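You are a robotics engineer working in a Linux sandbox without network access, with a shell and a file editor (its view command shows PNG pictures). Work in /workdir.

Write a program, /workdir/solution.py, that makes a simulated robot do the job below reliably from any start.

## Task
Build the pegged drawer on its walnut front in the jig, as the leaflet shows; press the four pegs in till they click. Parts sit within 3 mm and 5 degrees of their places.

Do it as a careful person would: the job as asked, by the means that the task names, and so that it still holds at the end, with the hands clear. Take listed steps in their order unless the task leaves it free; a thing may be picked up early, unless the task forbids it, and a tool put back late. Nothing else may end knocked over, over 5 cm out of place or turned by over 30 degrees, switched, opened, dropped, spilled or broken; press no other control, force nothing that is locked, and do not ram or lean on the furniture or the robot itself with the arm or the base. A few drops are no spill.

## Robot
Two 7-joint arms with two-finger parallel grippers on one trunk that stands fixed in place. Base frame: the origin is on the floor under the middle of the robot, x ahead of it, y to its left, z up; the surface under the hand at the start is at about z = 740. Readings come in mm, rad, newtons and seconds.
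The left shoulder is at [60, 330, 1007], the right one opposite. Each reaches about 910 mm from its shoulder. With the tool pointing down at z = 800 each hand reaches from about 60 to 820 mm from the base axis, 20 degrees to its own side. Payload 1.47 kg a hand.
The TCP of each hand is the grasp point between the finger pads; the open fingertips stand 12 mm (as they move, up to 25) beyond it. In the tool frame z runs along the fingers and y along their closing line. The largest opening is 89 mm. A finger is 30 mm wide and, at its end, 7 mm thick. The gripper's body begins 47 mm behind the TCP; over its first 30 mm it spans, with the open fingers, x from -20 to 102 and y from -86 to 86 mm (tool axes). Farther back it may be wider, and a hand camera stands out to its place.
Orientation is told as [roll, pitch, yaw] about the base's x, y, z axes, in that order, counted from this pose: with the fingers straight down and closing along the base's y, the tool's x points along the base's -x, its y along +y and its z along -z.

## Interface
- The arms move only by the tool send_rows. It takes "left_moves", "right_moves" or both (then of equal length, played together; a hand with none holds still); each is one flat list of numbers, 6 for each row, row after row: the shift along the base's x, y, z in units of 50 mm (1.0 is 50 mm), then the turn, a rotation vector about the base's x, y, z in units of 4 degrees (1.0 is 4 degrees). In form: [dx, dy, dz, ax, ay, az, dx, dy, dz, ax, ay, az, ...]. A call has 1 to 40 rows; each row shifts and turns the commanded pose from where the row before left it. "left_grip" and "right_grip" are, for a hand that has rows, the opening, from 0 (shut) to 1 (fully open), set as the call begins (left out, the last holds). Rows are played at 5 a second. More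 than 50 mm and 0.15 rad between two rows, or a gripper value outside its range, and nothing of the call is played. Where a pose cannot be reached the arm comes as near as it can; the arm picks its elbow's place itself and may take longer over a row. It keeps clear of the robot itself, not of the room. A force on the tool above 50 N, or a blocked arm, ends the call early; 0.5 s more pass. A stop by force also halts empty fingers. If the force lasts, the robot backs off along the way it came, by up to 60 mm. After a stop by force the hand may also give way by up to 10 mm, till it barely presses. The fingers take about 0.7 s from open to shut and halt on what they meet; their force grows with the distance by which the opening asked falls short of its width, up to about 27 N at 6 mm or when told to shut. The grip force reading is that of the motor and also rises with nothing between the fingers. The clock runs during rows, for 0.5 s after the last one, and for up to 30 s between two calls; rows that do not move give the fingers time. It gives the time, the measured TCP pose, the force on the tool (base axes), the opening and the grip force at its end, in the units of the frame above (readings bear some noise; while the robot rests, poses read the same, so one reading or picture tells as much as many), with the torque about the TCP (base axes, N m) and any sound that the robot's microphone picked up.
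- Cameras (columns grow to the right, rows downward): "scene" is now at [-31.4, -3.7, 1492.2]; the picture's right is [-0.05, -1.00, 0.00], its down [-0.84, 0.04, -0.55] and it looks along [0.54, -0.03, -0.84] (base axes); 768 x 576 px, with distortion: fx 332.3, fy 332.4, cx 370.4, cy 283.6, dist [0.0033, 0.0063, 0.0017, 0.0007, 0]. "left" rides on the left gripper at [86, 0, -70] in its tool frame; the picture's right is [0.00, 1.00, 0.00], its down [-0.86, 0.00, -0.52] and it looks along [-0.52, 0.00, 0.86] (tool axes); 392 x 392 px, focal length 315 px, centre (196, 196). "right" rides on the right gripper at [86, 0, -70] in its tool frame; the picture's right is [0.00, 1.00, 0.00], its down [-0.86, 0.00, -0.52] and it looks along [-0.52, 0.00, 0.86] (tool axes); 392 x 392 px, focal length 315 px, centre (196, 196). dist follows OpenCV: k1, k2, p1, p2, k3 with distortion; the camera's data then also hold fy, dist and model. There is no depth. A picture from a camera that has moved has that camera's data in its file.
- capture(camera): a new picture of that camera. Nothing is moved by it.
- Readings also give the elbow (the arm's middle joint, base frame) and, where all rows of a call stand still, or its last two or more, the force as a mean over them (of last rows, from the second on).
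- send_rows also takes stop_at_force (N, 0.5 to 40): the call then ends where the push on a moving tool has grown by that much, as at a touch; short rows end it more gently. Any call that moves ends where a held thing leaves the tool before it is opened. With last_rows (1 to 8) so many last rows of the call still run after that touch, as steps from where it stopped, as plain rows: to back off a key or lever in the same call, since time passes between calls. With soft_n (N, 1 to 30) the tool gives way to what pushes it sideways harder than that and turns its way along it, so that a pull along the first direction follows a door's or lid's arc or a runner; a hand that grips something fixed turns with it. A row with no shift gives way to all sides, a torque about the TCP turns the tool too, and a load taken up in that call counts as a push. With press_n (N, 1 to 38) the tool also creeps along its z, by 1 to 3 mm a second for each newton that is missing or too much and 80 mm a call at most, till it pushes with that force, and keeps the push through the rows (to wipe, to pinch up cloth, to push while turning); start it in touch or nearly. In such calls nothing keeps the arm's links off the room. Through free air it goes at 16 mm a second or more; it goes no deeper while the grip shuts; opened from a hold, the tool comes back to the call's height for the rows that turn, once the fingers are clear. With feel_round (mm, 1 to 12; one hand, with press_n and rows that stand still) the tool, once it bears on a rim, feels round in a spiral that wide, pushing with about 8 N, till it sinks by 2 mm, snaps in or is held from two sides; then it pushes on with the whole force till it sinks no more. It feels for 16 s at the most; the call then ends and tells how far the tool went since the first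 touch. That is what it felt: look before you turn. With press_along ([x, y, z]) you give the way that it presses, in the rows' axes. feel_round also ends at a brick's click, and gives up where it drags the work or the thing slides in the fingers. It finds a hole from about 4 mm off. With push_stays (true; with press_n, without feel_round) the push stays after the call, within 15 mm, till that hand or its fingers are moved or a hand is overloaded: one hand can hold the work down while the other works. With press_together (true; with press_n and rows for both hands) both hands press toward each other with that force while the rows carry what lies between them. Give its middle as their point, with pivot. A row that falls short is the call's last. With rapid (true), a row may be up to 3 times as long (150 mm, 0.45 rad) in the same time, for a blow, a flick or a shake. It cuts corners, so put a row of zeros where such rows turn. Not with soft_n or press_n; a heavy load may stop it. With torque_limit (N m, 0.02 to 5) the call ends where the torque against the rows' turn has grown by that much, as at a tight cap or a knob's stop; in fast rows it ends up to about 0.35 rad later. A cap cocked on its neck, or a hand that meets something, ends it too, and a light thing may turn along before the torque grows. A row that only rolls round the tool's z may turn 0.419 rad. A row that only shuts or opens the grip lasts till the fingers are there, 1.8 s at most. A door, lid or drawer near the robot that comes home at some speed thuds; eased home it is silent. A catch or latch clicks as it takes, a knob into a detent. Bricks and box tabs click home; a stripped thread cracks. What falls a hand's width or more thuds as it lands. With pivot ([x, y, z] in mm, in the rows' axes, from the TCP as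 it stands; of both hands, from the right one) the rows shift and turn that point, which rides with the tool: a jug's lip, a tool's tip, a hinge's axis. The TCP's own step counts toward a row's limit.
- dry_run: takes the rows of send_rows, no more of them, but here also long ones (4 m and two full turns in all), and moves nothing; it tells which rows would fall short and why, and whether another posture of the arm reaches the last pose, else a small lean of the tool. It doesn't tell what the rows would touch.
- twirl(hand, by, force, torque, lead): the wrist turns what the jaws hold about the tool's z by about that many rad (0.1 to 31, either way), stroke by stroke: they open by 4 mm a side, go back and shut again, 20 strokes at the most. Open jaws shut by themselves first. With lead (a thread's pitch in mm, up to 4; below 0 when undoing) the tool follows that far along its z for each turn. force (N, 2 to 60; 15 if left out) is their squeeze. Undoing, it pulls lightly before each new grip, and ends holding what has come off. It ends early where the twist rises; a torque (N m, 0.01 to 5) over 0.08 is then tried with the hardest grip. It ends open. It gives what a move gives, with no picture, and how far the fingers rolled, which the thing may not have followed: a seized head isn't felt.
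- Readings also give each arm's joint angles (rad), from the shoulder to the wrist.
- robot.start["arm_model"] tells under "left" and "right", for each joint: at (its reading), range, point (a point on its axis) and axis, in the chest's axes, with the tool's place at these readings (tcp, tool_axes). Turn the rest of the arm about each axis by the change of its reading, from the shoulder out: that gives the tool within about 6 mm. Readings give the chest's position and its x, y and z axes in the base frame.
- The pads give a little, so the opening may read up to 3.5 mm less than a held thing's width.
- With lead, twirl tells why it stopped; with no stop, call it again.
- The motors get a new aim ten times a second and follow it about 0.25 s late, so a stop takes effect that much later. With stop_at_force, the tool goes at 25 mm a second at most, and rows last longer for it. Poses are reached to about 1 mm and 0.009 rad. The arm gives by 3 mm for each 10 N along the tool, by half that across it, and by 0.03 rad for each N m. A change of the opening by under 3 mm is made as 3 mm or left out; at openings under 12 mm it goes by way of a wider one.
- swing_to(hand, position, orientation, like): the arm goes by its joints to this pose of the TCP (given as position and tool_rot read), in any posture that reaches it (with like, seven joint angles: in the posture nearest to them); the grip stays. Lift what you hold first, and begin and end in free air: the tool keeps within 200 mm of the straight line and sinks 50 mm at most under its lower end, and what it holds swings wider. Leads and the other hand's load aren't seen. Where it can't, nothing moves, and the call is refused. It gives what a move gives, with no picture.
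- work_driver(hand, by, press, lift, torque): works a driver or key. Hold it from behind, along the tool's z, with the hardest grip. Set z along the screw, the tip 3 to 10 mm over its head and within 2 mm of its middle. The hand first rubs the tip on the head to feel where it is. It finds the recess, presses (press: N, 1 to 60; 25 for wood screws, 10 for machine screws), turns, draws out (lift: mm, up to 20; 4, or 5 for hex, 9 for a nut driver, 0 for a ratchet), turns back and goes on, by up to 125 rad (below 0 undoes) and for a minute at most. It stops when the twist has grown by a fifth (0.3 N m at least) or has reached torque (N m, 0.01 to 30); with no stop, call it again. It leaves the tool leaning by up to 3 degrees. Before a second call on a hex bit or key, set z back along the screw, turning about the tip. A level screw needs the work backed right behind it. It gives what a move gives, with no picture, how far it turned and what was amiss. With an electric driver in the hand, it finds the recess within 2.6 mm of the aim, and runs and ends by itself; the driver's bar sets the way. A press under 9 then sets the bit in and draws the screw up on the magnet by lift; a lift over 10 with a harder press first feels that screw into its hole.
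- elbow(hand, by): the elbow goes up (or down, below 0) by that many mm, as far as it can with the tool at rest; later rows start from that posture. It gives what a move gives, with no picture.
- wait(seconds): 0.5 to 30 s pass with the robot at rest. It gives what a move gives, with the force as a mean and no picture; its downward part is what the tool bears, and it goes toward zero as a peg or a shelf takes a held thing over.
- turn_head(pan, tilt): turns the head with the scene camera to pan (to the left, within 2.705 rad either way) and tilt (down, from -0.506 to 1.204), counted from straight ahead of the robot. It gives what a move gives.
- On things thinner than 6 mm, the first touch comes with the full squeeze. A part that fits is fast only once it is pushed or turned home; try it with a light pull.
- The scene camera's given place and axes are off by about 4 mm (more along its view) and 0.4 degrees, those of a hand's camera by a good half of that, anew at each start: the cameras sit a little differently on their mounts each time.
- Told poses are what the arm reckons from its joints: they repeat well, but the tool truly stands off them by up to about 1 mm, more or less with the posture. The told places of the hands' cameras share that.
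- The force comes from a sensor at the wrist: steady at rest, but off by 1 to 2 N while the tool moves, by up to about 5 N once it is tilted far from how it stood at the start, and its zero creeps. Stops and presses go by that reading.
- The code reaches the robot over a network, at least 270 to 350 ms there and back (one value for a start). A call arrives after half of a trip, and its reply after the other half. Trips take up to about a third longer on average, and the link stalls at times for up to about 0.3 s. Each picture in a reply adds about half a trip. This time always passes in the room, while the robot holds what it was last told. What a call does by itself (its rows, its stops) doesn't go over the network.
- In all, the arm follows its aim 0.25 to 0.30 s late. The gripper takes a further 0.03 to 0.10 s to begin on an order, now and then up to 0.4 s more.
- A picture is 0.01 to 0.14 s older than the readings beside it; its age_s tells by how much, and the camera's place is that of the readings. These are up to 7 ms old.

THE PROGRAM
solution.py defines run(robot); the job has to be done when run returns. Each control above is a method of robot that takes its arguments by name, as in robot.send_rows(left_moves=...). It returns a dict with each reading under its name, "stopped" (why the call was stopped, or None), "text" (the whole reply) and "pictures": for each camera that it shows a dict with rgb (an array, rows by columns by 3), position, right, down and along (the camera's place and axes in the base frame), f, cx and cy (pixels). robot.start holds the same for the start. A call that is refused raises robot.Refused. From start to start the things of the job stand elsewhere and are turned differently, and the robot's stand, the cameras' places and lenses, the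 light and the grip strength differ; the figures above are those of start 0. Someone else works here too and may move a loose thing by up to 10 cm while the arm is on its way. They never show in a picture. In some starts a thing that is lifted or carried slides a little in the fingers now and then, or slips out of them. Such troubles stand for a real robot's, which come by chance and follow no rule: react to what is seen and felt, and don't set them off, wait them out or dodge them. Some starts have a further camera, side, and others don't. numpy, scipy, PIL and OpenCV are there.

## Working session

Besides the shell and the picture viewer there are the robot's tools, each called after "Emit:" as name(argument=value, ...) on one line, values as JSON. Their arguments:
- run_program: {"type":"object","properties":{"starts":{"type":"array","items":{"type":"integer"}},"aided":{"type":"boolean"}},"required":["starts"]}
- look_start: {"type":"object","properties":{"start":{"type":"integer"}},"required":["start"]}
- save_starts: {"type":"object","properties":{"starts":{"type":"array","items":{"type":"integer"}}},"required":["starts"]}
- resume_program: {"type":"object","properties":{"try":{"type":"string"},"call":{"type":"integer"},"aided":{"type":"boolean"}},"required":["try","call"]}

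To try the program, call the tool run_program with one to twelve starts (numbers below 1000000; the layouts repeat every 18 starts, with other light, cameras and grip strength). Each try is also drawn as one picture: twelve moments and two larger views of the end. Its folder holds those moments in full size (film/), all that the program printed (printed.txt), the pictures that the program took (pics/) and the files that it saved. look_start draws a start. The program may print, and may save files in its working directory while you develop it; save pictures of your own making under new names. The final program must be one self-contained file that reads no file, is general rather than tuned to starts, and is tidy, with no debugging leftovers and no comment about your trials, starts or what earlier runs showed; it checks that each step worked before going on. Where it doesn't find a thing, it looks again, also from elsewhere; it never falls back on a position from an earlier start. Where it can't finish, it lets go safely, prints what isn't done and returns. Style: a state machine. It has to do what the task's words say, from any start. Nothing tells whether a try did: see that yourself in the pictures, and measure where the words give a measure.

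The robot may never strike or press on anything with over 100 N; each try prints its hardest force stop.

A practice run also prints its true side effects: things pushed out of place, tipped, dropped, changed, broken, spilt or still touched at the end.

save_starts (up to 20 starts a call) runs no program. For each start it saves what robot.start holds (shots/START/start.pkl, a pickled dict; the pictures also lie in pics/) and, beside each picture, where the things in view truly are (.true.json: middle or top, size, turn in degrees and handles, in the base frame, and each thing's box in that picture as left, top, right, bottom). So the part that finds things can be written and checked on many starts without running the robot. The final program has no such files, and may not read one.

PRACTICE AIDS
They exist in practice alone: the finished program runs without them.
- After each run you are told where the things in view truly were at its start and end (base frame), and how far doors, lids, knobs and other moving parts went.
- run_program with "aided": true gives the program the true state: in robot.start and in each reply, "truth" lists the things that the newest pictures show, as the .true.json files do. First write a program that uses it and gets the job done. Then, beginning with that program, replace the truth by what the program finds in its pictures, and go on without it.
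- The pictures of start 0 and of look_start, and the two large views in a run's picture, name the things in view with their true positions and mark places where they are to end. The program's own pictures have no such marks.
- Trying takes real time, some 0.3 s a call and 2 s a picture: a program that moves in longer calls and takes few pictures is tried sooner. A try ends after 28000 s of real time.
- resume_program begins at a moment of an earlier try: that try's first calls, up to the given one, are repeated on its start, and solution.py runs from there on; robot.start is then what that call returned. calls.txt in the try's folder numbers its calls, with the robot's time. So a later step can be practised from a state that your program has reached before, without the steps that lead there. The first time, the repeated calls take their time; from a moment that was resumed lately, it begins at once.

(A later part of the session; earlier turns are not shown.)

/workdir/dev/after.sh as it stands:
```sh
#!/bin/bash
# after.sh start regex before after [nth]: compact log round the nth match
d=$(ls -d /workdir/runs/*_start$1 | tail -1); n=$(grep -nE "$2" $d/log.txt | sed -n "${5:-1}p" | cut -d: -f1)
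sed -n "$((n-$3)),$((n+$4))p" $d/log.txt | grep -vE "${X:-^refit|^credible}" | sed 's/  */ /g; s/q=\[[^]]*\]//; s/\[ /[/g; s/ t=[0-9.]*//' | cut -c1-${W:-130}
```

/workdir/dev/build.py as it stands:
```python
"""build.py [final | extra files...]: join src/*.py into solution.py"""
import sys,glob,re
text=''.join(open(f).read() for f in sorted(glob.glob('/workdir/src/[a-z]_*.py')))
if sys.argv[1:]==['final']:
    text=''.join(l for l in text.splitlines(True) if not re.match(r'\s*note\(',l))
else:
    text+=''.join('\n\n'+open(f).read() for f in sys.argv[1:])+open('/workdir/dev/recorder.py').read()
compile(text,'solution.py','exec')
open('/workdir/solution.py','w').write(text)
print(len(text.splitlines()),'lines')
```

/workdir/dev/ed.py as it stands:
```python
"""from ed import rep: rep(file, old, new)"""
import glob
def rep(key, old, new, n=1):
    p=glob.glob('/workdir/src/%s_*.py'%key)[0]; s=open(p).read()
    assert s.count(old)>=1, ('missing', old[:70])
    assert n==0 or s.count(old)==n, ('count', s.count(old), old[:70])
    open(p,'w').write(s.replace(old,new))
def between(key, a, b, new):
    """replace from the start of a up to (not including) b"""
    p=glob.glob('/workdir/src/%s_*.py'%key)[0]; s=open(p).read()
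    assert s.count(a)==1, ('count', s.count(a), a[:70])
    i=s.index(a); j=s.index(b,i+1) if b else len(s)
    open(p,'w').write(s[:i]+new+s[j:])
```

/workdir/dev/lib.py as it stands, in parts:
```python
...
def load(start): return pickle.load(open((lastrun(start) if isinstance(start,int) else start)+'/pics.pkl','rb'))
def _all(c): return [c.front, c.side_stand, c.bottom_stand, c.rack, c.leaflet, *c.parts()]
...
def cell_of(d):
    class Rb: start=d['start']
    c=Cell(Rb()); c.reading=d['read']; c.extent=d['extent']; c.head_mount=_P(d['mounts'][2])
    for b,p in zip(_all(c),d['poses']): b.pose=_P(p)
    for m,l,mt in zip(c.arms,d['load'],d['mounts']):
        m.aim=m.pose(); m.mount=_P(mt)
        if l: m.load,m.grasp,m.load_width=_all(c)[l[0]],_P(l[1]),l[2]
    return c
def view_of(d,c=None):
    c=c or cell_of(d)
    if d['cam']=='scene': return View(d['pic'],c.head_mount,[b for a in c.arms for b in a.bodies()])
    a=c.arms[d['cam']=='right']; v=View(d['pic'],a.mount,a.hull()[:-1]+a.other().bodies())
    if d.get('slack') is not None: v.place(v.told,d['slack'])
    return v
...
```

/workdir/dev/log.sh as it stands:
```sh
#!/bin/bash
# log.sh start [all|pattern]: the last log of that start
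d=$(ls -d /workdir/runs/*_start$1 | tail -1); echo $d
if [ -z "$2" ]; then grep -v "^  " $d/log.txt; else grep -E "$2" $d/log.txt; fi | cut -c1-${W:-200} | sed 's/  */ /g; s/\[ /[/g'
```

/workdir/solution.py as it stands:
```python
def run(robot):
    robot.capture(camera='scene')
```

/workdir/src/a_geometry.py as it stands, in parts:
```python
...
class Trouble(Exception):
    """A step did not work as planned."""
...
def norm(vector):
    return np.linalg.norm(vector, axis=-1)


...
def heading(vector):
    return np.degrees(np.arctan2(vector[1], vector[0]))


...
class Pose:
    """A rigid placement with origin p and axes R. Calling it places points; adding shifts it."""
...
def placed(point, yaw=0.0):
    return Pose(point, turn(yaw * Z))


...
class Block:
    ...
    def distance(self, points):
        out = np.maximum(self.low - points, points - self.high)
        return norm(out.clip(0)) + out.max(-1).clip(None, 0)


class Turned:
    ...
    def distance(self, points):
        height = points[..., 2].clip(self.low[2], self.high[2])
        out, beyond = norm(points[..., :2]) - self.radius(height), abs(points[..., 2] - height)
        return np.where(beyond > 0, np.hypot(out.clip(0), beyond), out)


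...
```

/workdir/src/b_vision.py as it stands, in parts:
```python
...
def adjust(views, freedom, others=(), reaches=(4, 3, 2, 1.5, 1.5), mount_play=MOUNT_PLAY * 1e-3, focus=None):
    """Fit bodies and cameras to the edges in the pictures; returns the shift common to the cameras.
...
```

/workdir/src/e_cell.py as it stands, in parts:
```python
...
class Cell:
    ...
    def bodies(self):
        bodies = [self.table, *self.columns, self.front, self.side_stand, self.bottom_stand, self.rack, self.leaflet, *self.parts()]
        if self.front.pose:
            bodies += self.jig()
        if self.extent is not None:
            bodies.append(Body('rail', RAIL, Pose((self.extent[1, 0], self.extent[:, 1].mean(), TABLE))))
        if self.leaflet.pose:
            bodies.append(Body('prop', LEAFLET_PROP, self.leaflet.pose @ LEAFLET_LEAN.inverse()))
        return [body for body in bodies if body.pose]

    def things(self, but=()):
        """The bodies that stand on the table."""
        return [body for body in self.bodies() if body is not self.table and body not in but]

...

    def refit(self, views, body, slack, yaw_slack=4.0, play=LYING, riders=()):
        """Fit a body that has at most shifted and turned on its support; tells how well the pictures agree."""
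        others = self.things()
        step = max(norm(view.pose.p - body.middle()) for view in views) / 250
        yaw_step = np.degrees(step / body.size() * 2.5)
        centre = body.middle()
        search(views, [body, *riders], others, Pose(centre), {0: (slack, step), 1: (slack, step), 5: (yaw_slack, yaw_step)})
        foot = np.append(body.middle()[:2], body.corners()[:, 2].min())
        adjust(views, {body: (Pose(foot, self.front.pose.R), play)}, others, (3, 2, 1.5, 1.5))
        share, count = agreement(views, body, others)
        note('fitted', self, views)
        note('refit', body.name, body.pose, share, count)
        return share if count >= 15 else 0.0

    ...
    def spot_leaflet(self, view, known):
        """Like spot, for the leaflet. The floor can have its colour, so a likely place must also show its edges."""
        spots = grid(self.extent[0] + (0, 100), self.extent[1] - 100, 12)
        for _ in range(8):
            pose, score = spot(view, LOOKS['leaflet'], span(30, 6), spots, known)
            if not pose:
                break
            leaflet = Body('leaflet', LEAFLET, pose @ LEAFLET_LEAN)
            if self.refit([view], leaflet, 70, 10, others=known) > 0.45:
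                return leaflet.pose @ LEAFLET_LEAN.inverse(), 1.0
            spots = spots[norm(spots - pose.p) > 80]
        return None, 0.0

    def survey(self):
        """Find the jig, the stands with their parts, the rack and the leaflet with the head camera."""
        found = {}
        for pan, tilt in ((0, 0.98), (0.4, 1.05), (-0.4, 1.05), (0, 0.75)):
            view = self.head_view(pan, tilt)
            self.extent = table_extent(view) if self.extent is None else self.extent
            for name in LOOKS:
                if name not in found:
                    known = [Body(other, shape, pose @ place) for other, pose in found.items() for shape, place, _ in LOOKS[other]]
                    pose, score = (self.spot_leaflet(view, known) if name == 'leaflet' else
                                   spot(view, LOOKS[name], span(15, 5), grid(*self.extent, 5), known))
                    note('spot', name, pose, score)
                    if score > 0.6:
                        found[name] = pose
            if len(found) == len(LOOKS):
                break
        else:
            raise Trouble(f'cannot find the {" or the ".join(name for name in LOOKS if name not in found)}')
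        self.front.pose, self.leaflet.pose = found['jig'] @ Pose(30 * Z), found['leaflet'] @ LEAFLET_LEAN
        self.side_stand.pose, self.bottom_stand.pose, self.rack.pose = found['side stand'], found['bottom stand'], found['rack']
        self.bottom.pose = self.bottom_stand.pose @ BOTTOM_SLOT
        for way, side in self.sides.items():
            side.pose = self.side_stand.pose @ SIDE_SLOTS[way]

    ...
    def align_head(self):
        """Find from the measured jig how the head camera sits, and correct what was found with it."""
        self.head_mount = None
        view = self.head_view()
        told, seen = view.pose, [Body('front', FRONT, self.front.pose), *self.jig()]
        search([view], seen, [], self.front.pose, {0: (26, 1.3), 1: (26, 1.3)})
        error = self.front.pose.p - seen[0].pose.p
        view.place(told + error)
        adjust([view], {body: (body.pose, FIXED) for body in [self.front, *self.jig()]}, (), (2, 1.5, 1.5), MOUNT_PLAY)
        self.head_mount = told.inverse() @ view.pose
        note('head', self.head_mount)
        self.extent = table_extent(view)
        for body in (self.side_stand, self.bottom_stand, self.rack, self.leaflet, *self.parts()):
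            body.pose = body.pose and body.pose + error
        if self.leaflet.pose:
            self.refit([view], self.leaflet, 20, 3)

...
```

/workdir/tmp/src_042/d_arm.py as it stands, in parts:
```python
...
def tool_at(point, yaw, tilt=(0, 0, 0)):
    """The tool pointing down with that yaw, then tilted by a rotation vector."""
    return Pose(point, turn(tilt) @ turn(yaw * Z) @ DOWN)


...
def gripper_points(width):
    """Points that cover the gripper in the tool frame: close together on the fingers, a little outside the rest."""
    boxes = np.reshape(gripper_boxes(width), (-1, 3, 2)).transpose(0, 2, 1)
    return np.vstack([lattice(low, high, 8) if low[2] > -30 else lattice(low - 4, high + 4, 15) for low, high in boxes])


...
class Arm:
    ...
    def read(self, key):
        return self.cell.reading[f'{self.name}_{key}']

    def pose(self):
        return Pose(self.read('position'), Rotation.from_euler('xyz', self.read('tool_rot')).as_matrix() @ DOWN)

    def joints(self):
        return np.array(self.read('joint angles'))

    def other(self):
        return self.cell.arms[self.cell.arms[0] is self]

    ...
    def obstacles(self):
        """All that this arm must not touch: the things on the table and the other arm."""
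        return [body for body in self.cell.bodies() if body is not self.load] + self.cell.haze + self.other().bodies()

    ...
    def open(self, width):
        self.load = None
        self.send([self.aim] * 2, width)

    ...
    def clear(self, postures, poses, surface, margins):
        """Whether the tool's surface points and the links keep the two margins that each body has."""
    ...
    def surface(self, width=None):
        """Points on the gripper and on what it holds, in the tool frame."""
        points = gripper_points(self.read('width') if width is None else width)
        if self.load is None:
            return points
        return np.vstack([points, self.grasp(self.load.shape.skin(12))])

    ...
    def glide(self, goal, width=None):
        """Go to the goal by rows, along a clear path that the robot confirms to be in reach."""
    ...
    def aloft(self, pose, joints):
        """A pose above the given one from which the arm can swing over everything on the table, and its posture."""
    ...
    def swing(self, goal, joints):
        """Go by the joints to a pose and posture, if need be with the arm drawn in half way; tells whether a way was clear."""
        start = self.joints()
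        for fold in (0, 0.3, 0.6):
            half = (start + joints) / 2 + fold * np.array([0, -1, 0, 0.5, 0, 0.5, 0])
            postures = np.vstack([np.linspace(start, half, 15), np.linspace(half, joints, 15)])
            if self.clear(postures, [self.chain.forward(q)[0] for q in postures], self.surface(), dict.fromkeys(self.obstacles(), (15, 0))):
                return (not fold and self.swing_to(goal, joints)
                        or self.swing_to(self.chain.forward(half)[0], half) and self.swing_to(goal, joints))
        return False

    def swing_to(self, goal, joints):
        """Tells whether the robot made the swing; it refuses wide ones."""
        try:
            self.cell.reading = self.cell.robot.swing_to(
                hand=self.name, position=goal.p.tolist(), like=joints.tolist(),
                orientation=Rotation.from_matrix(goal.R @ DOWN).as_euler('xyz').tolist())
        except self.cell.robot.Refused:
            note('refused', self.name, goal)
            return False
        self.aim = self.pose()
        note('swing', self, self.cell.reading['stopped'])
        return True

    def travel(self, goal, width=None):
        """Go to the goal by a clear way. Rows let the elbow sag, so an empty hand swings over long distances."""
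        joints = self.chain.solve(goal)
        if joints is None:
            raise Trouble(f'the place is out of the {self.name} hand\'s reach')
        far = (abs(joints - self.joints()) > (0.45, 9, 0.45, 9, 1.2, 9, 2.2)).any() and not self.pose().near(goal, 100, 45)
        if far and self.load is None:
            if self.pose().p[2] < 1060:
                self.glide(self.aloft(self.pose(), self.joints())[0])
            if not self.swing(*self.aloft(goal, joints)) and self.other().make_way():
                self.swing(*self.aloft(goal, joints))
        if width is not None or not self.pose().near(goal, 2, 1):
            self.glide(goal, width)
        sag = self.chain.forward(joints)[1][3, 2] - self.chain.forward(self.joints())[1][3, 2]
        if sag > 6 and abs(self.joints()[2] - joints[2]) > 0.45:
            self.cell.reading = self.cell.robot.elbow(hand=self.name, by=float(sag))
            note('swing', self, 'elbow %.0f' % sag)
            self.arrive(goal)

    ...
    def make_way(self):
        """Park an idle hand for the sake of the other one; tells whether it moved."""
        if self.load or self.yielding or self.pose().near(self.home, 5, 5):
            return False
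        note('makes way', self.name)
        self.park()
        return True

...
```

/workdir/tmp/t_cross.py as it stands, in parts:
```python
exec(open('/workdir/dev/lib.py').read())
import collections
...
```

```bash
cd /workdir && python3 - <<'E'
import sys; sys.path.insert(0,'/workdir/dev')
from ed import *
rep('e','''play=LYING, riders=()):''','''play=LYING, riders=(), others=()):''')
rep('e','''        others = self.things()
        step = max(''','''        others = [*self.things(), *others]
        step = max(''')
rep('e','''adjust(views, {body: (Pose(foot, self.front.pose.R), play)}, others, (3, 2, 1.5, 1.5))''','''adjust(views, {body: (placed(foot, heading(body.pose.R[:, 0])), play)}, others, (3, 2, 1.5, 1.5))''')
rep('e','''others=known) > 0.45:''','''others=known) > 0.42:''')
rep('e','''        if self.leaflet.pose:
            self.refit([view], self.leaflet, 20, 3)''','''        self.refit([view], self.leaflet, 20, 3)''')
rep('e','''        found = {}
        for pan''','''        found, self.leaflet.pose = {}, None
        for pan''')
E
cat > tmp/t_leaf.py <<'E'
exec(open('/workdir/dev/lib.py').read())
import time
rec=[]
def note(*a):
    if a[0]=='refit': rec.append(round(a[3],2))
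    if a[0]=='spot': sc[a[1]]=round(a[3],2)
for run in sys.argv[1:]:
    try: P=load(run)
    except Exception: continue
    d=P[0]
    if d['cam']!='scene': continue
    c=cell_of(d); c.extent=None; c.head_mount=None
    for b in _all(c): b.pose=None
    v=view_of(d,c); n=[0]
    def hv(p,t):
        n[0]+=1
        if n[0]>1: raise Trouble('second view')
        return v
    c.head_view=hv; rec.clear(); sc={}; t=time.time()
    try: c.survey(); ref=cell_of(P[20]).leaflet.pose; r=c.leaflet.pose; out='%s d=%.0f'%(r.p.round(),norm(r.p-ref.p))
    except Trouble as e: out=str(e)
    print(run[-12:],out,rec,list(sc.values()),'%.0fs'%(time.time()-t),flush=True)
E
(OMP_NUM_THREADS=1 timeout 560 python3 tmp/t_leaf.py runs/042_* runs/036_* runs/033_* > tmp/o1.txt 2>&1 ) &  OMP_NUM_THREADS=1 timeout 560 python3 tmp/t_leaf.py runs/040_* runs/035_* runs/032_* > tmp/o2.txt 2>&1; wait; cat tmp/o1.txt tmp/o2.txt | awk '{ if ($0 ~ /,.*\] \[/ || $0 !~ /d=[0-9] |d=1[0-9] / ) print; n++ } END {print n}' | cut -c1-150
```

```text
042_start132 [516. 161. 740.] d=581 [np.float64(0.32), np.float64(0.89)] [np.float32(0.75), np.float32(0.9), np.float32(0.91), 1.0, np.float32(0.85)] 
72
```

```bash
cd /workdir && python3 - <<'E'
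import sys; sys.path.insert(0,'/workdir/dev')
from ed import *
rep('d','''        if far and self.load is None:
            if self.pose().p[2] < 1060:
                self.glide(self.aloft(self.pose(), self.joints())[0])
            if not self.swing(*self.aloft(goal, joints)) and self.other().make_way():
                self.swing(*self.aloft(goal, joints))
''','''        while far and self.load is None:
            if self.pose().p[2] < 1060:
                self.glide(self.aloft(self.pose(), self.joints())[0])
            far = not self.swing(*self.aloft(goal, joints)) and self.other().make_way()
''')
rep('d','''        start = self.joints()
        for fold''','''        start = self.joints()
        margins = {body: (15 if body.name == self.other().name else 30, 0) for body in self.obstacles()}
        for fold''')
rep('d','''self.surface(), dict.fromkeys(self.obstacles(), (15, 0))):''','''self.surface(), margins):''')
E
cat > tmp/t_swm.py <<'E'
# how many recorded swings would the wider margin refuse?  uses pictures' scene + logged end poses
exec(open('/workdir/dev/lib.py').read())
import re
for run in sys.argv[1:]:
    P=load(run); L=open(run+'/log.txt').read().split('\n'); k=0; low=[]
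    for l in L:
        m=re.match(r'  pic (\d+)',l)
        if m: k=int(m[1])
        m=re.match(r'  swing (\w) t=(\S+) p=\[(.*?)\] tilt=\[(.*?)\] yaw=(\S+)',l)
        if m and 'elbow' not in l and k>1:
            c=cell_of(P[k]); p=tool_at(np.array(m[3].split(),float),float(m[5]),np.append(np.array(m[4].split(),float),0))
            r=min((round(float(b.distance(p(gripper_points(89.))).min())),b.name) for b in c.bodies())
            if r[0]<40: low.append((m[1],m[2],round(p.p[2]),*r))
    print(run[-3:],low)
E
OMP_NUM_THREADS=1 timeout 500 python3 tmp/t_swm.py runs/042_*
```

```text
124 []
125 []
126 []
127 []
128 []
129 []
130 []
131 []
132 []
133 []
134 []
135 []
```

```bash
cd /workdir && grep -h "^  swing" runs/0[34]*/log.txt | grep -v elbow | sed 's/.*q=\[[^]]*\]//' | sort | uniq -c | sort -rn | head -5 | cut -c1-150
python3 - <<'E'
import sys; sys.path.insert(0,'/workdir/dev')
from ed import *
rep('d','''        note('swing', self, self.cell.reading['stopped'])
        return True''','''        note('swing', self, self.cell.reading['stopped'])
        if self.cell.reading['stopped']:
            raise Trouble(f'the {self.name} hand was stopped on its way')
        return True''')
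E
python3 dev/build.py && rm -rf tmp/src_047 && cp -r src tmp/src_047
```

```text
   5458   
2475 lines
```

Emit:
run_program(starts=[136,137,138,139,140,141,142,143,144,145,146,147])

```text
start 136: the program ran to its end; ended at 1158 s after 521 calls; force stops 0; side effects: none; picture: runs/047_start136/film.png
truly, at the start (base frame, mm): left maple side middle [465.0, 265.0, 832.0], turned -90.0 degrees; right maple side middle [465.0, 195.0, 831.0], turned -90.0 degrees; housed maple back middle [349.0, -430.0, 748.0], turned -127.0 degrees; sliding plywood bottom middle [478.0, -360.0, 835.0], turned -90.0 degrees; button peg middle [330.0, 284.0, 763.0], turned -90.0 degrees; button peg middle [330.0, 248.0, 763.0], turned -90.0 degrees; button peg middle [330.0, 212.0, 763.0], turned -90.0 degrees; button peg middle [330.0, 176.0, 763.0], turned -90.0 degrees; grooved drawer front middle [430.0, -50.0, 761.0], turned -90.0 degrees; leaflet middle [694.0, 199.0, 873.0], turned -81.0 degrees
truly, at the end (base frame, mm): left maple side middle [435.0, 58.0, 847.0], turned -90.0 degrees; right maple side middle [434.0, -157.0, 846.0], turned -90.0 degrees; housed maple back middle [427.0, -50.0, 925.0], turned -90.0 degrees; sliding plywood bottom middle [459.0, -50.0, 852.0], turned -90.0 degrees; button peg middle [415.0, 58.0, 923.0], turned -73.0 degrees; button peg middle [443.0, 58.0, 923.0], turned -90.0 degrees; button peg middle [443.0, -158.0, 923.0], turned -90.0 degrees; button peg middle [415.0, -157.0, 923.0], turned -90.0 degrees
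seat: the right side slipped out of the fingers
The drawer is built.
cpu 278 s, 118 pictures, 304 moves

start 137: the program ran to its end; ended at 979 s after 462 calls; force stops 0; side effects: none; picture: runs/047_start137/film.png
truly, at the start (base frame, mm): left maple side middle [465.0, 315.0, 832.0], turned -90.0 degrees; right maple side middle [465.0, 245.0, 831.0], turned -90.0 degrees; housed maple back middle [334.0, -284.0, 748.0], turned 27.0 degrees; sliding plywood bottom middle [478.0, -310.0, 835.0], turned -90.0 degrees; button peg middle [330.0, 334.0, 763.0], turned -90.0 degrees; button peg middle [330.0, 298.0, 763.0], turned -90.0 degrees; button peg middle [330.0, 262.0, 763.0], turned -90.0 degrees; button peg middle [326.0, 195.0, 745.0], turned 92.0 degrees; leaflet middle [690.0, 44.0, 873.0], turned -100.0 degrees; grooved drawer front middle [430.0, 0.0, 761.0], turned -90.0 degrees
truly, at the end (base frame, mm): left maple side middle [435.0, 107.0, 847.0], turned -90.0 degrees; right maple side middle [435.0, -108.0, 846.0], turned -90.0 degrees; housed maple back middle [427.0, 0.0, 925.0], turned -90.0 degrees; sliding plywood bottom middle [459.0, 0.0, 852.0], turned -90.0 degrees; button peg middle [415.0, 107.0, 923.0], turned -89.0 degrees; button peg middle [443.0, -108.0, 923.0], turned -90.0 degrees; button peg middle [415.0, -108.0, 923.0], turned -90.0 degrees; button peg middle [443.0, 107.0, 923.0], turned 152.0 degrees
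The drawer is built.
cpu 146 s, 106 pictures, 270 moves

start 138: the program ran to its end; ended at 907 s after 438 calls; force stops 0; side effects: none; picture: runs/047_start138/film.png
truly, at the start (base frame, mm): left maple side middle [515.0, 265.0, 832.0], turned -90.0 degrees; right maple side middle [515.0, 195.0, 831.0], turned -90.0 degrees; housed maple back middle [647.0, -109.0, 748.0], turned -105.0 degrees; sliding plywood bottom middle [528.0, -360.0, 835.0], turned -90.0 degrees; button peg middle [380.0, 284.0, 763.0], turned -90.0 degrees; button peg middle [380.0, 248.0, 763.0], turned -90.0 degrees; button peg middle [380.0, 212.0, 763.0], turned -90.0 degrees; button peg middle [380.0, 176.0, 763.0], turned -90.0 degrees; grooved drawer front middle [480.0, -50.0, 761.0], turned -90.0 degrees
truly, at the end (base frame, mm): left maple side middle [485.0, 58.0, 847.0], turned -90.0 degrees; right maple side middle [485.0, -158.0, 846.0], turned -90.0 degrees; housed maple back middle [477.0, -50.0, 925.0], turned -90.0 degrees; sliding plywood bottom middle [509.0, -50.0, 852.0], turned -90.0 degrees; button peg middle [465.0, 58.0, 923.0], turned -90.0 degrees; button peg middle [493.0, 58.0, 923.0], turned -91.0 degrees; button peg middle [493.0, -158.0, 923.0], turned 0.0 degrees; button peg middle [465.0, -158.0, 923.0], turned -90.0 degrees
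take: the back is not where it was
The drawer is built.
cpu 140 s, 104 pictures, 257 moves

start 139: the program ran to its end; ended at 2487 s after 1018 calls; force stops 0; side effects: dr peg0 on the floor; picture: runs/047_start139/film.png
truly, at the start (base frame, mm): left maple side middle [465.0, 365.0, 832.0], turned -90.0 degrees; right maple side middle [465.0, 295.0, 831.0], turned -90.0 degrees; housed maple back middle [293.0, -71.0, 748.0], turned -70.0 degrees; sliding plywood bottom middle [478.0, -260.0, 835.0], turned -90.0 degrees; button peg middle [330.0, 384.0, 763.0], turned -90.0 degrees; button peg middle [330.0, 348.0, 763.0], turned -90.0 degrees; button peg middle [330.0, 312.0, 763.0], turned -90.0 degrees; button peg middle [330.0, 240.0, 745.0], turned 72.0 degrees; grooved drawer front middle [430.0, 50.0, 761.0], turned -90.0 degrees; leaflet middle [725.0, 169.0, 873.0], turned -89.0 degrees
truly, at the end (base frame, mm): left maple side middle [440.0, 69.0, 855.0], turned -97.0 degrees; right maple side middle [411.0, -141.0, 825.0], turned -98.0 degrees; housed maple back middle [415.0, -50.0, 917.0], turned -98.0 degrees; sliding plywood bottom middle [478.0, -260.0, 835.0], turned -90.0 degrees; button peg middle [417.0, -158.0, 901.0], turned -24.0 degrees; button peg middle [389.0, -154.0, 901.0], turned -98.0 degrees; button peg middle [418.0, 57.0, 933.0], turned 128.0 degrees
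take: the back is not where it was
press: the peg does not click home
take: the peg is not where it was
take: the peg is not where it was
shift: neither hand can get at the peg as it lies
seat: the right hand did not reach its place
take: the peg is not where it was
press: the peg does not click home
seat: cannot see how the peg sits in the fingers
shift: neither hand can get at the peg as it lies
shift: neither hand can get at the peg as it lies
shift: neither hand can get at the peg as it lies
shift: neither hand can get at the peg as it lies
shift: neither hand can get at the peg as it lies
shift: neither hand can get at the peg as it lies
shift: neither hand can get at the peg as it lies
shift: neither hand can get at the peg as it lies
shift: neither hand can get at the peg as it lies
shift: neither hand can get at the peg as it lies
shift: neither hand can get at the peg as it lies
shift: neither hand can get at the peg as it lies
Not done: peg, peg, bottom.
cpu 770 s, 221 pictures, 540 moves

start 140: the program ran to its end; ended at 1325 s after 610 calls; force stops 0; side effects: none; picture: runs/047_start140/film.png
truly, at the start (base frame, mm): left maple side middle [615.0, 115.0, 832.0], turned -90.0 degrees; right maple side middle [615.0, 45.0, 831.0], turned -90.0 degrees; housed maple back middle [484.0, -586.0, 748.0], turned -27.0 degrees; sliding plywood bottom middle [628.0, -510.0, 835.0], turned -90.0 degrees; button peg middle [470.0, 172.0, 745.0], turned 90.0 degrees; button peg middle [480.0, 98.0, 763.0], turned -90.0 degrees; button peg middle [480.0, 62.0, 763.0], turned -90.0 degrees; button peg middle [480.0, 26.0, 763.0], turned -90.0 degrees; grooved drawer front middle [580.0, -200.0, 761.0], turned -90.0 degrees
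truly, at the end (base frame, mm): left maple side middle [585.0, -92.0, 847.0], turned -90.0 degrees; right maple side middle [584.0, -307.0, 846.0], turned -90.0 degrees; housed maple back middle [577.0, -199.0, 924.0], turned -90.0 degrees; sliding plywood bottom middle [609.0, -200.0, 852.0], turned -90.0 degrees; button peg middle [594.0, -92.0, 923.0], turned 72.0 degrees; button peg middle [566.0, -92.0, 924.0], turned -90.0 degrees; button peg middle [592.0, -307.0, 923.0], turned -91.0 degrees; button peg middle [564.0, -307.0, 923.0], turned -109.0 degrees
seat: the back slipped out of the fingers
seat: cannot see how the peg sits in the fingers
seat: cannot see how the peg sits in the fingers
The drawer is built.
cpu 233 s, 137 pictures, 350 moves

start 141: the program ran to its end; ended at 855 s after 433 calls; force stops 0; side effects: none; picture: runs/047_start141/film.png
truly, at the start (base frame, mm): left maple side middle [615.0, 265.0, 832.0], turned -90.0 degrees; right maple side middle [615.0, 195.0, 831.0], turned -90.0 degrees; housed maple back middle [510.0, -407.0, 748.0], turned 76.0 degrees; sliding plywood bottom middle [628.0, -360.0, 835.0], turned -90.0 degrees; button peg middle [419.0, 271.0, 745.0], turned -45.0 degrees; button peg middle [480.0, 248.0, 763.0], turned -90.0 degrees; button peg middle [480.0, 212.0, 763.0], turned -90.0 degrees; button peg middle [480.0, 176.0, 763.0], turned -90.0 degrees; grooved drawer front middle [580.0, -50.0, 761.0], turned -90.0 degrees
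truly, at the end (base frame, mm): left maple side middle [585.0, 58.0, 846.0], turned -90.0 degrees; right maple side middle [584.0, -157.0, 846.0], turned -90.0 degrees; housed maple back middle [577.0, -50.0, 924.0], turned -90.0 degrees; sliding plywood bottom middle [609.0, -49.0, 852.0], turned -90.0 degrees; button peg middle [593.0, 58.0, 923.0], turned 152.0 degrees; button peg middle [565.0, 58.0, 923.0], turned -90.0 degrees; button peg middle [593.0, -157.0, 923.0], turned -30.0 degrees; button peg middle [565.0, -157.0, 923.0], turned -60.0 degrees
The drawer is built.
cpu 124 s, 100 pictures, 254 moves

start 142: the program ran to its end; ended at 918 s after 446 calls; force stops 0; side effects: none; picture: runs/047_start142/film.png
truly, at the start (base frame, mm): left maple side middle [515.0, 265.0, 832.0], turned -90.0 degrees; right maple side middle [515.0, 195.0, 831.0], turned -90.0 degrees; housed maple back middle [612.0, -164.0, 748.0], turned -87.0 degrees; sliding plywood bottom middle [528.0, -360.0, 835.0], turned -90.0 degrees; button peg middle [380.0, 284.0, 763.0], turned -90.0 degrees; button peg middle [380.0, 248.0, 763.0], turned -90.0 degrees; button peg middle [380.0, 212.0, 763.0], turned -90.0 degrees; button peg middle [380.0, 176.0, 763.0], turned -90.0 degrees; grooved drawer front middle [480.0, -50.0, 761.0], turned -90.0 degrees
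truly, at the end (base frame, mm): left maple side middle [485.0, 57.0, 847.0], turned -90.0 degrees; right maple side middle [484.0, -158.0, 846.0], turned -90.0 degrees; housed maple back middle [477.0, -50.0, 925.0], turned -90.0 degrees; sliding plywood bottom middle [509.0, -50.0, 852.0], turned -90.0 degrees; button peg middle [465.0, 57.0, 923.0], turned -90.0 degrees; button peg middle [493.0, 57.0, 923.0], turned -91.0 degrees; button peg middle [493.0, -158.0, 923.0], turned -1.0 degrees; button peg middle [465.0, -158.0, 923.0], turned -91.0 degrees
The drawer is built.
cpu 131 s, 101 pictures, 267 moves

start 143: the program ran to its end; ended at 1026 s after 503 calls; force stops 0; side effects: none; picture: runs/047_start143/film.png
truly, at the start (base frame, mm): left maple side middle [465.0, 315.0, 832.0], turned -90.0 degrees; right maple side middle [465.0, 245.0, 831.0], turned -90.0 degrees; housed maple back middle [342.0, -348.0, 748.0], turned -116.0 degrees; sliding plywood bottom middle [478.0, -310.0, 835.0], turned -90.0 degrees; button peg middle [257.0, 340.0, 745.0], turned -29.0 degrees; button peg middle [330.0, 298.0, 763.0], turned -90.0 degrees; button peg middle [330.0, 262.0, 763.0], turned -90.0 degrees; button peg middle [330.0, 226.0, 763.0], turned -90.0 degrees; grooved drawer front middle [430.0, 0.0, 761.0], turned -90.0 degrees; leaflet middle [646.0, 262.0, 873.0], turned -84.0 degrees
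truly, at the end (base frame, mm): left maple side middle [434.0, 108.0, 847.0], turned -90.0 degrees; right maple side middle [434.0, -107.0, 846.0], turned -90.0 degrees; housed maple back middle [426.0, 0.0, 925.0], turned -90.0 degrees; sliding plywood bottom middle [458.0, 0.0, 852.0], turned -90.0 degrees; button peg middle [442.0, 108.0, 923.0], turned 64.0 degrees; button peg middle [414.0, 108.0, 923.0], turned -89.0 degrees; button peg middle [442.0, -107.0, 923.0], turned -91.0 degrees; button peg middle [414.0, -107.0, 923.0], turned -90.0 degrees
shift: the right hand has no clear way
The drawer is built.
cpu 152 s, 117 pictures, 289 moves

start 144: the program ran to its end; ended at 853 s after 436 calls; force stops 0; side effects: none; picture: runs/047_start144/film.png
truly, at the start (base frame, mm): left maple side middle [515.0, 265.0, 832.0], turned -90.0 degrees; right maple side middle [515.0, 195.0, 831.0], turned -90.0 degrees; housed maple back middle [328.0, -257.0, 748.0], turned -65.0 degrees; sliding plywood bottom middle [528.0, -360.0, 835.0], turned -90.0 degrees; button peg middle [381.0, 370.0, 745.0], turned 164.0 degrees; button peg middle [380.0, 248.0, 763.0], turned -90.0 degrees; button peg middle [380.0, 212.0, 763.0], turned -90.0 degrees; button peg middle [380.0, 176.0, 763.0], turned -90.0 degrees; grooved drawer front middle [480.0, -50.0, 761.0], turned -90.0 degrees; leaflet middle [756.0, 98.0, 873.0], turned -76.0 degrees
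truly, at the end (base frame, mm): left maple side middle [486.0, 57.0, 846.0], turned -90.0 degrees; right maple side middle [485.0, -158.0, 846.0], turned -90.0 degrees; housed maple back middle [477.0, -51.0, 924.0], turned -90.0 degrees; sliding plywood bottom middle [509.0, -51.0, 852.0], turned -90.0 degrees; button peg middle [494.0, 57.0, 923.0], turned 93.0 degrees; button peg middle [466.0, 57.0, 923.0], turned -90.0 degrees; button peg middle [493.0, -158.0, 923.0], turned -31.0 degrees; button peg middle [465.0, -158.0, 923.0], turned -90.0 degrees
The drawer is built.
cpu 125 s, 102 pictures, 254 moves

start 145: the program ran to its end; ended at 987 s after 464 calls; force stops 0; side effects: none; picture: runs/047_start145/film.png
truly, at the start (base frame, mm): left maple side middle [615.0, 215.0, 832.0], turned -90.0 degrees; right maple side middle [615.0, 145.0, 831.0], turned -90.0 degrees; housed maple back middle [559.0, -501.0, 748.0], turned -94.0 degrees; sliding plywood bottom middle [628.0, -410.0, 835.0], turned -90.0 degrees; button peg middle [480.0, 234.0, 763.0], turned -90.0 degrees; button peg middle [480.0, 198.0, 763.0], turned -90.0 degrees; button peg middle [480.0, 162.0, 763.0], turned -90.0 degrees; button peg middle [480.0, 126.0, 763.0], turned -90.0 degrees; grooved drawer front middle [580.0, -100.0, 761.0], turned -90.0 degrees; leaflet middle [799.0, 179.0, 873.0], turned -80.0 degrees
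truly, at the end (base frame, mm): left maple side middle [585.0, 8.0, 847.0], turned -90.0 degrees; right maple side middle [585.0, -207.0, 846.0], turned -90.0 degrees; housed maple back middle [577.0, -99.0, 925.0], turned -90.0 degrees; sliding plywood bottom middle [609.0, -99.0, 852.0], turned -90.0 degrees; button peg middle [565.0, 8.0, 923.0], turned -90.0 degrees; button peg middle [593.0, 8.0, 923.0], turned -90.0 degrees; button peg middle [593.0, -207.0, 924.0], turned -91.0 degrees; button peg middle [565.0, -207.0, 923.0], turned -62.0 degrees
The drawer is built.
cpu 190 s, 103 pictures, 278 moves

start 146: the program ran to its end; ended at 934 s after 455 calls; force stops 0; side effects: none; picture: runs/047_start146/film.png
truly, at the start (base frame, mm): left maple side middle [615.0, 265.0, 832.0], turned -90.0 degrees; right maple side middle [615.0, 195.0, 831.0], turned -90.0 degrees; housed maple back middle [508.0, -489.0, 748.0], turned -114.0 degrees; sliding plywood bottom middle [628.0, -360.0, 835.0], turned -90.0 degrees; button peg middle [532.0, 347.0, 745.0], turned 59.0 degrees; button peg middle [480.0, 248.0, 763.0], turned -90.0 degrees; button peg middle [480.0, 212.0, 763.0], turned -90.0 degrees; button peg middle [480.0, 176.0, 763.0], turned -90.0 degrees; grooved drawer front middle [580.0, -50.0, 761.0], turned -90.0 degrees; leaflet middle [798.0, 211.0, 873.0], turned -95.0 degrees
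truly, at the end (base frame, mm): left maple side middle [585.0, 57.0, 847.0], turned -90.0 degrees; right maple side middle [584.0, -158.0, 846.0], turned -90.0 degrees; housed maple back middle [577.0, -50.0, 925.0], turned -90.0 degrees; sliding plywood bottom middle [609.0, -50.0, 852.0], turned -90.0 degrees; button peg middle [594.0, 57.0, 923.0], turned 62.0 degrees; button peg middle [566.0, 57.0, 923.0], turned -90.0 degrees; button peg middle [593.0, -158.0, 923.0], turned -30.0 degrees; button peg middle [565.0, -158.0, 923.0], turned -60.0 degrees
seat: the right side does not go into its housing
The drawer is built.
cpu 151 s, 111 pictures, 260 moves

start 147: the program ran to its end; ended at 1365 s after 626 calls; force stops 0; side effects: none; picture: runs/047_start147/film.png
truly, at the start (base frame, mm): left maple side middle [465.0, 315.0, 832.0], turned -90.0 degrees; right maple side middle [465.0, 245.0, 831.0], turned -90.0 degrees; housed maple back middle [330.0, -425.0, 748.0], turned -5.0 degrees; sliding plywood bottom middle [478.0, -310.0, 835.0], turned -90.0 degrees; button peg middle [330.0, 334.0, 763.0], turned -90.0 degrees; button peg middle [330.0, 298.0, 763.0], turned -90.0 degrees; button peg middle [330.0, 262.0, 763.0], turned -90.0 degrees; button peg middle [330.0, 226.0, 763.0], turned -90.0 degrees; grooved drawer front middle [430.0, 0.0, 761.0], turned -90.0 degrees; leaflet middle [712.0, 189.0, 873.0], turned -87.0 degrees
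truly, at the end (base frame, mm): left maple side middle [435.0, 107.0, 846.0], turned -90.0 degrees; right maple side middle [435.0, -108.0, 846.0], turned -90.0 degrees; housed maple back middle [427.0, 0.0, 924.0], turned -90.0 degrees; sliding plywood bottom middle [459.0, -1.0, 852.0], turned -90.0 degrees; button peg middle [415.0, 107.0, 923.0], turned -90.0 degrees; button peg middle [443.0, 107.0, 923.0], turned -3.0 degrees; button peg middle [443.0, -108.0, 923.0], turned -121.0 degrees; button peg middle [415.0, -108.0, 923.0], turned -90.0 degrees
seat: the peg slipped out of the fingers
shift: the fingers missed the peg
take: the peg is not where it was
The drawer is built.
cpu 218 s, 130 pictures, 364 moves
```

```bash
cd /workdir && W=150 dev/log.sh 139 'TROUBLE|^plan|^press|^pushed|^socket|^enter peg|in place|^blob|^lies' | sed -n 1,90p
```

```text
/workdir/runs/047_start139
blob back [298.9 -68.53 740. ]
lies back [129, 184]
lies [292.61 -72.03 756.14 -0.25 -0.04 19.7 ]
plan right side left 1.84 [0. 0. 145.61 180. -0. 0. ]
in place right side [224] [0.61 0.08 -0.44 0.2 -0.24 -0.06]
blob left side [551.82 430.16 746.6 ]
lies left side []
lies left side [93, 66, 144]
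lies [464.81 361.68 747.56 -0.36 0.32 -0.09]
plan left side left 1.46 [0. 0. 145.61 180. -0. 0. ]
in place left side [277] [0.95 -0.59 -0.49 0.22 -0.19 -0.21]
plan back left 4.14 [0. 0. 7.2 127.28 -127.28 0. ]
TROUBLE the back is not where it was
blob back [299.28 -134.43 740. ]
lies back [186, 132]
lies [293.29 -136.34 756.18 0.26 0.01 19.21]
plan back left 4.50 [0. 0. 7.2 127.28 -127.28 0. ]
in place back [297] [-0.3 0.26 0.18 0.08 -0.3 0.17]
plan peg left 4.46 [0. 0. 50.96 127.28 127.28 0. ]
enter peg [0.59 -0.06 -2.51] [0.0, -0.2, 0.3]
press 7 [-0.61 0.06 -4. ] [-1.5 0.2 6.2] [0.16 -0.15 0. ] -2.11 None
press 2 [-0.61 0.75 -4.1 ] [-0.8 -0.1 4.1] [0.09 -0.03 0. ] -2.21 None
socket [-0.14 0.51 -6.21] [-0.17 -0.61 -10.4 ] 10.95
press 8 [-0.03 -0.23 -0.9 ] [-0.3 -0.2 8. ] [0.14 -0.14 0. ] 8.91 None
press 13 [-0.53 -0.5 -2.8 ] [0.2 0.2 12.7] [0.09 -0.19 0. ] 7.01 None
press 18 [-0.4 0.55 -11.5 ] [-0.2 -1.2 13.1] [0.11 -0.16 0. ] -1.69 snap
press 10 [-0.28 0.22 -11.4 ] [-0.6 -0.4 9.7] [0.12 -0.12 0. ] -1.59 None
press 2 [-0.35 0.2 -11.3 ] [-0.3 -0.2 2.5] [0.1 -0.1 0. ] -1.49 None
pushed peg True -4.49
TROUBLE the peg does not click home
in place peg [] [-0.86 0.38 13.21 -1.15 -0.11 -0.05]
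plan peg left 4.47 [0. 0. 50.96 180. -0. 0. ]
TROUBLE the peg is not where it was
plan peg left 4.45 [0. 0. 50.96 180. -0. 0. ]
enter peg [1.52 0.25 9.44] [-0.2, 0.4, 13.7]
enter peg [1.69 0.67 1.07] [0.8, 0.6, 14.3]
enter peg [-5.63 1.72 -15.15] [-1.1, 1.5, 13.5]
socket [-7.1 2.88 -6.06] [0.04 0.02 -9.24] 21.60
press 8 [-7.6 -1.52 0.4 ] [0.8 0.7 7. ] [0.09 -0.11 0. ] 0.54 None
press 13 [-6.7 -2.17 0. ] [0.6 1.3 12.1] [0.14 -0.17 0. ] 0.14 None
press 18 [-7.67 -1.52 -0.1 ] [1. 0.9 17.7] [0.11 -0.16 0. ] 0.05 None
press 23 [-6.92 -1.95 -0.29] [0.9 1.1 21.9] [0.12 -0.18 0. ] -0.15 None
press 15 [-7.2 -1.67 -0.2 ] [0.7 1. 15.1] [0.12 -0.17 0. ] -0.06 None
press 7 [-7.17 -1.3 0.1 ] [0.3 1. 7. ] [0.15 -0.12 0. ] 0.24 None
press 2 [-8.22 -1.3 0.3 ] [0. 0.8 2.1] [0.08 -0.09 0. ] 0.44 None
pushed peg False -2.56
in place peg [28] [-0.3 -0.06 0.25 -0.41 0.39 -0.71]
plan peg left 4.39 [0. 0. 50.96 180. -0. 0. ]
TROUBLE the peg is not where it was
blob peg [337.06 243.05 740.31]
lies peg []
lies peg [3]
lies [319.82 250.38 740.2 74.76 0.12 97.19]
TROUBLE neither hand can get at the peg as it lies
blob peg [337. 243.31 740.25]
lies peg []
lies peg []
lies peg []
lies peg [14]
lies [315.11 253.29 742.61 -40.84 93.35 -95.3 ]
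plan peg right 9.55 [6.25 -21.47 20.25 -1.39 125.99 118.03]
plan peg left 9.08 [1.88 22.66 38.05 90.26 -98.04 45.99]
plan peg right 9.38 [6.25 -21.47 20.25 -1.39 125.99 118.03]
blob peg [247.02 133.21 740. ]
lies peg [15]
lies [222.29 139.23 743.53 63.78 57.19 34.65]
lies peg [15, 12]
lies [225.41 138.33 743.3 12.41 84.41 -30.84]
plan peg right 10.61 [-21.72 7.64 37.92 21.26 124.56 -10.83]
enter peg [3.5 1.46 -1.06] [0.8, -2.9, 3.2]
enter peg [-0.27 -0.13 -2.16] [0.9, -3.2, -0.8]
enter peg [-0.07 0.06 -3.89] [1.2, -2.8, -0.4]
socket shallow -3.07
TROUBLE the right hand did not reach its place
in place peg [31, 41] [0.4 -0.19 19.91 0.14 0.01 -0. ]
press 8 [-0.44 -0.99 -6.1 ] [0.7 0.1 4.7] [0.06 0.09 0. ] 12.22 None
press 13 [0.97 0.28 -7.9 ] [-0.4 -0.4 12.3] [0.15 0.14 0. ] 10.43 None
press 18 [-0.28 0.12 -9.09] [0.9 -0.5 17.2] [0.11 0.17 0. ] 9.23 None
press 23 [0.15 -0.91 -17.99] [0.2 0.2 19.7] [0.13 0.14 0. ] 0.33 snap
press 15 [0.34 -0.24 -17.79] [-0.7 -0.6 15.3] [0.17 0.15 0. ] 0.53 None
press 7 [0.09 -0.72 -17.7 ] [0.2 -0.2 6.4] [0.15 0.1 0. ] 0.63 None
press 2 [0.23 -0.53 -17.6 ] [0.3 0. 2.3] [0.11 0.09 0. ] 0.72 None
pushed peg True -2.28
in place peg [12] [0.45 -0.81 -0.49 -0.45 0.09 -0.09]
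plan peg left 4.50 [0. 0. 50.96 180. -0. 0. ]
TROUBLE the peg is not where it was
blob peg [337.37 356.62 764.01]
lies peg []
lies peg [18]
```

View /workdir/runs/047_start139/film.png

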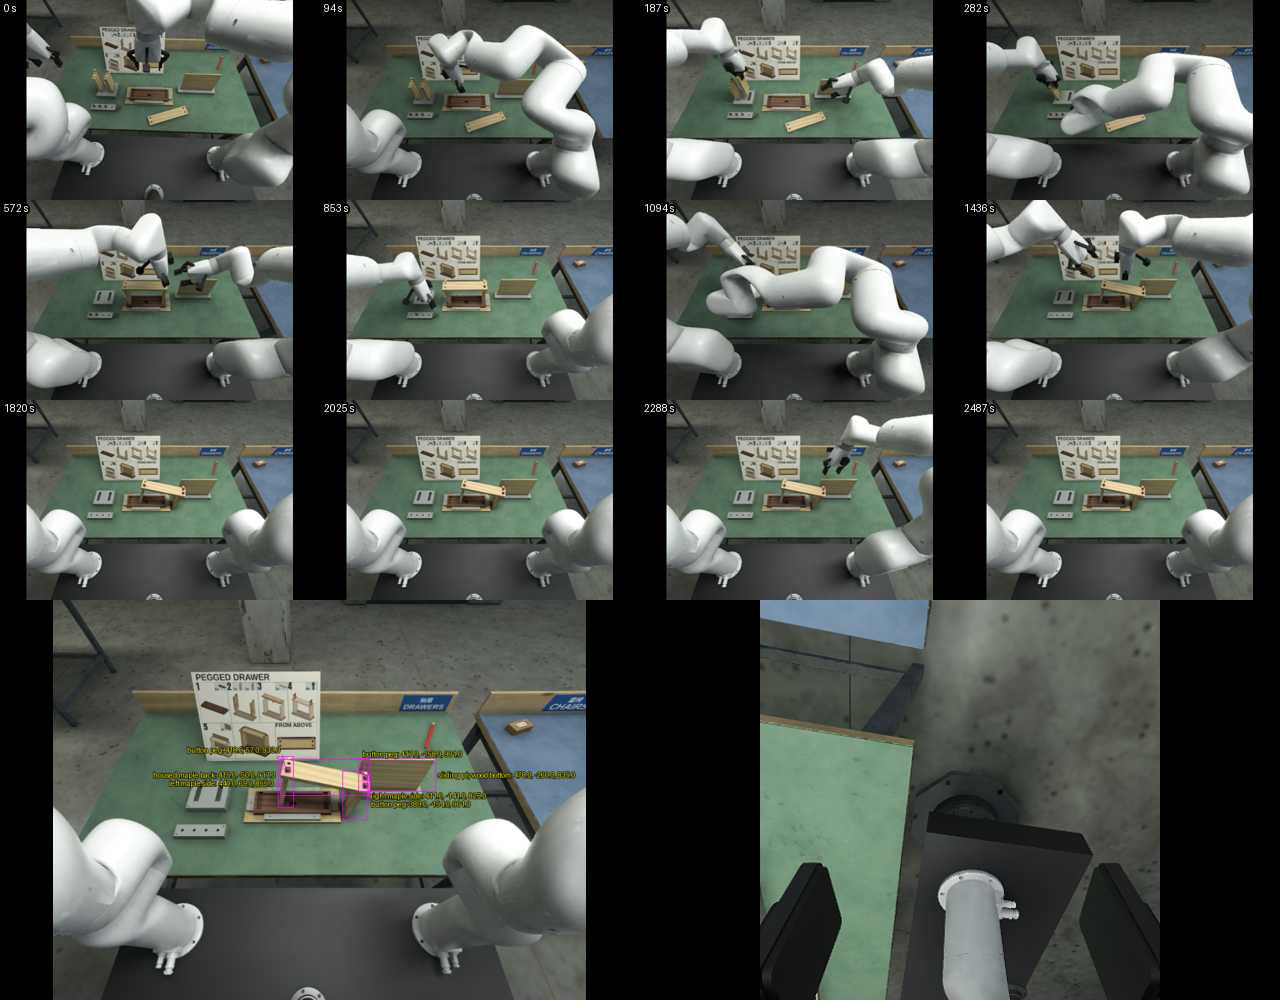

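```bash
cd /workdir && W=130 dev/log.sh 139 '^calibrated|^head|^refit (rack|side stand|bottom stand)|credible' | head -42; grep -h "^pushed peg" runs/04[027]*/log.txt | awk '{print $3, $4}' | sort -k2 -n | awk '{printf "%s%s ", substr($1,1,1), $2}' | fold -w 200 | sed -n '1,2p;$p'
```

```text
/workdir/runs/047_start139
calibrated left [431.45 52.85 776.37 0.03 0.01 0.26] [0.63 1.8 -10.42 -0.25 0.16 -0.19] 0.78
calibrated right [429.77 49.3 770.91 0.02 0.01 -0.18] [-0.35 -3.27 -0.05 -0.46 0.11 0.05] 0.91
head [5.07 3.39 -1.56 0.05 -0.02 -0.05]
refit rack [332.94 326.85 740.01 0. -0. 0.12] 0.83 415
refit bottom stand [478.54 -259.4 740. -0. 0. 0.02] 0.59 234
credible back 0.80 315 0.98 0.01
credible back 0.65 408 1.00 0.00
credible back 0.70 411 1.00 0.00
credible back 0.97 317 0.98 0.00
refit side stand [467.74 329.03 740. -0. -0. -0.02] 0.77 233
credible right side 0.77 323 1.00 0.00
credible right side 0.70 232 1.00 0.00
credible right side 0.90 514 0.99 0.01
credible right side 0.91 577 1.00 0.00
credible right side 0.87 539 1.00 0.00
credible right side 0.94 534 1.00 0.00
credible left side 0.61 335 0.91 0.02
credible left side 0.40 558 0.99 0.00
credible left side 0.79 355 0.99 0.00
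credible left side 0.64 502 0.98 0.01
credible left side 0.86 448 0.99 0.00
credible left side 0.90 231 1.00 0.00
credible left side 0.87 554 0.99 0.01
credible left side 0.89 679 1.00 0.00
credible left side 0.94 675 1.00 0.00
credible left side 0.96 614 1.00 0.00
credible back 0.70 404 1.00 0.00
credible back 0.99 312 0.99 0.00
credible back 0.81 323 0.99 0.00
credible back 0.67 406 1.00 0.00
credible back 1.00 344 1.00 0.00
credible back 0.95 529 1.00 0.00
credible back 0.98 452 1.00 0.00
credible back 0.96 367 0.99 0.00
credible back 0.90 494 0.99 0.00
credible back 0.89 467 0.99 0.00
credible back 0.93 643 1.00 0.00
credible peg 0.63 51 0.75 0.14
credible peg 0.83 122 0.77 0.14
credible peg 0.86 121 0.81 0.07
credible peg 0.79 109 0.78 0.10
T-4.49 T-4.16 F-2.56 T-2.28 T-1.66 T-1.59 T-1.54 T-1.52 T-1.52 T-1.49 T-1.42 T-1.33 T-1.31 T-1.28 T-1.26 T-1.22 T-1.22 T-1.21 T-1.18 T-1.17 T-1.17 T-1.15 T-1.15 T-1.14 T-1.13 T-1.13 T-1.11 T-1.11 T-1.
10 T-1.08 T-1.03 T-1.03 T-1.02 T-1.02 T-1.01 T-1.01 T-1.00 T-0.98 T-0.96 T-0.93 T-0.92 T-0.91 T-0.90 T-0.88 T-0.87 T-0.87 T-0.87 T-0.86 T-0.86 T-0.84 T-0.81 T-0.81 T-0.81 T-0.80 T-0.80 T-0.79 T-0.78 T
0.35 T-0.34 T-0.34 T-0.29 T-0.28 T-0.26 T-0.25 T-0.21 T-0.19 T-0.19 T-0.18 T-0.14 T-0.12 T-0.11 T-0.10 T-0.09 T-0.06 T-0.05 T-0.02 T0.10 T0.42 T0.53 T0.57 T0.94 T1.08 T8.35 
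```

```bash
cd /workdir && X='^  s|^refit' W=130 dev/after.sh 139 'does not click' 12 48
```

```text
press 8 [-0.03 -0.23 -0.9 ] [-0.3 -0.2 8. ] [0.14 -0.14 0. ] 8.91 None
press 13 [-0.53 -0.5 -2.8 ] [0.2 0.2 12.7] [0.09 -0.19 0. ] 7.01 None
press 18 [-0.4 0.55 -11.5 ] [-0.2 -1.2 13.1] [0.11 -0.16 0. ] -1.69 snap
press 10 [-0.28 0.22 -11.4 ] [-0.6 -0.4 9.7] [0.12 -0.12 0. ] -1.59 None
press 2 [-0.35 0.2 -11.3 ] [-0.3 -0.2 2.5] [0.1 -0.1 0. ] -1.49 None
pushed peg True -4.49
TROUBLE the peg does not click home
 pic 61 left
 pic 62 right
credible peg 0.27 99 0.58 0.42
in place peg [] [-0.86 0.38 13.21 -1.15 -0.11 -0.05]
 pic 63 left
plan peg left 4.47 [0. 0. 50.96 180. -0. 0. ]
 pic 64 left
credible peg 0.27 44 0.81 0.19
TROUBLE the peg is not where it was
 pic 65 left
plan peg left 4.45 [0. 0. 50.96 180. -0. 0. ]
 pic 66 left
credible peg 0.67 45 1.00 0.00
 pic 67 left
 pic 68 right
measure peg [414.25 -57.69 969.49 0.52 -0.76 -0.21] 42 in hand moved [-1.38 0.31 0.97 0.4 -0.65 -0.01]
credible peg 0.53 130 0.69 0.08
 pic 69 left
 pic 70 right
measure peg [415.81 -58.51 944.14 -0.53 -0.8 0.32] 1 in hand moved [1.07 -0.13 0.93 -0.02 0.08 0. ]
```

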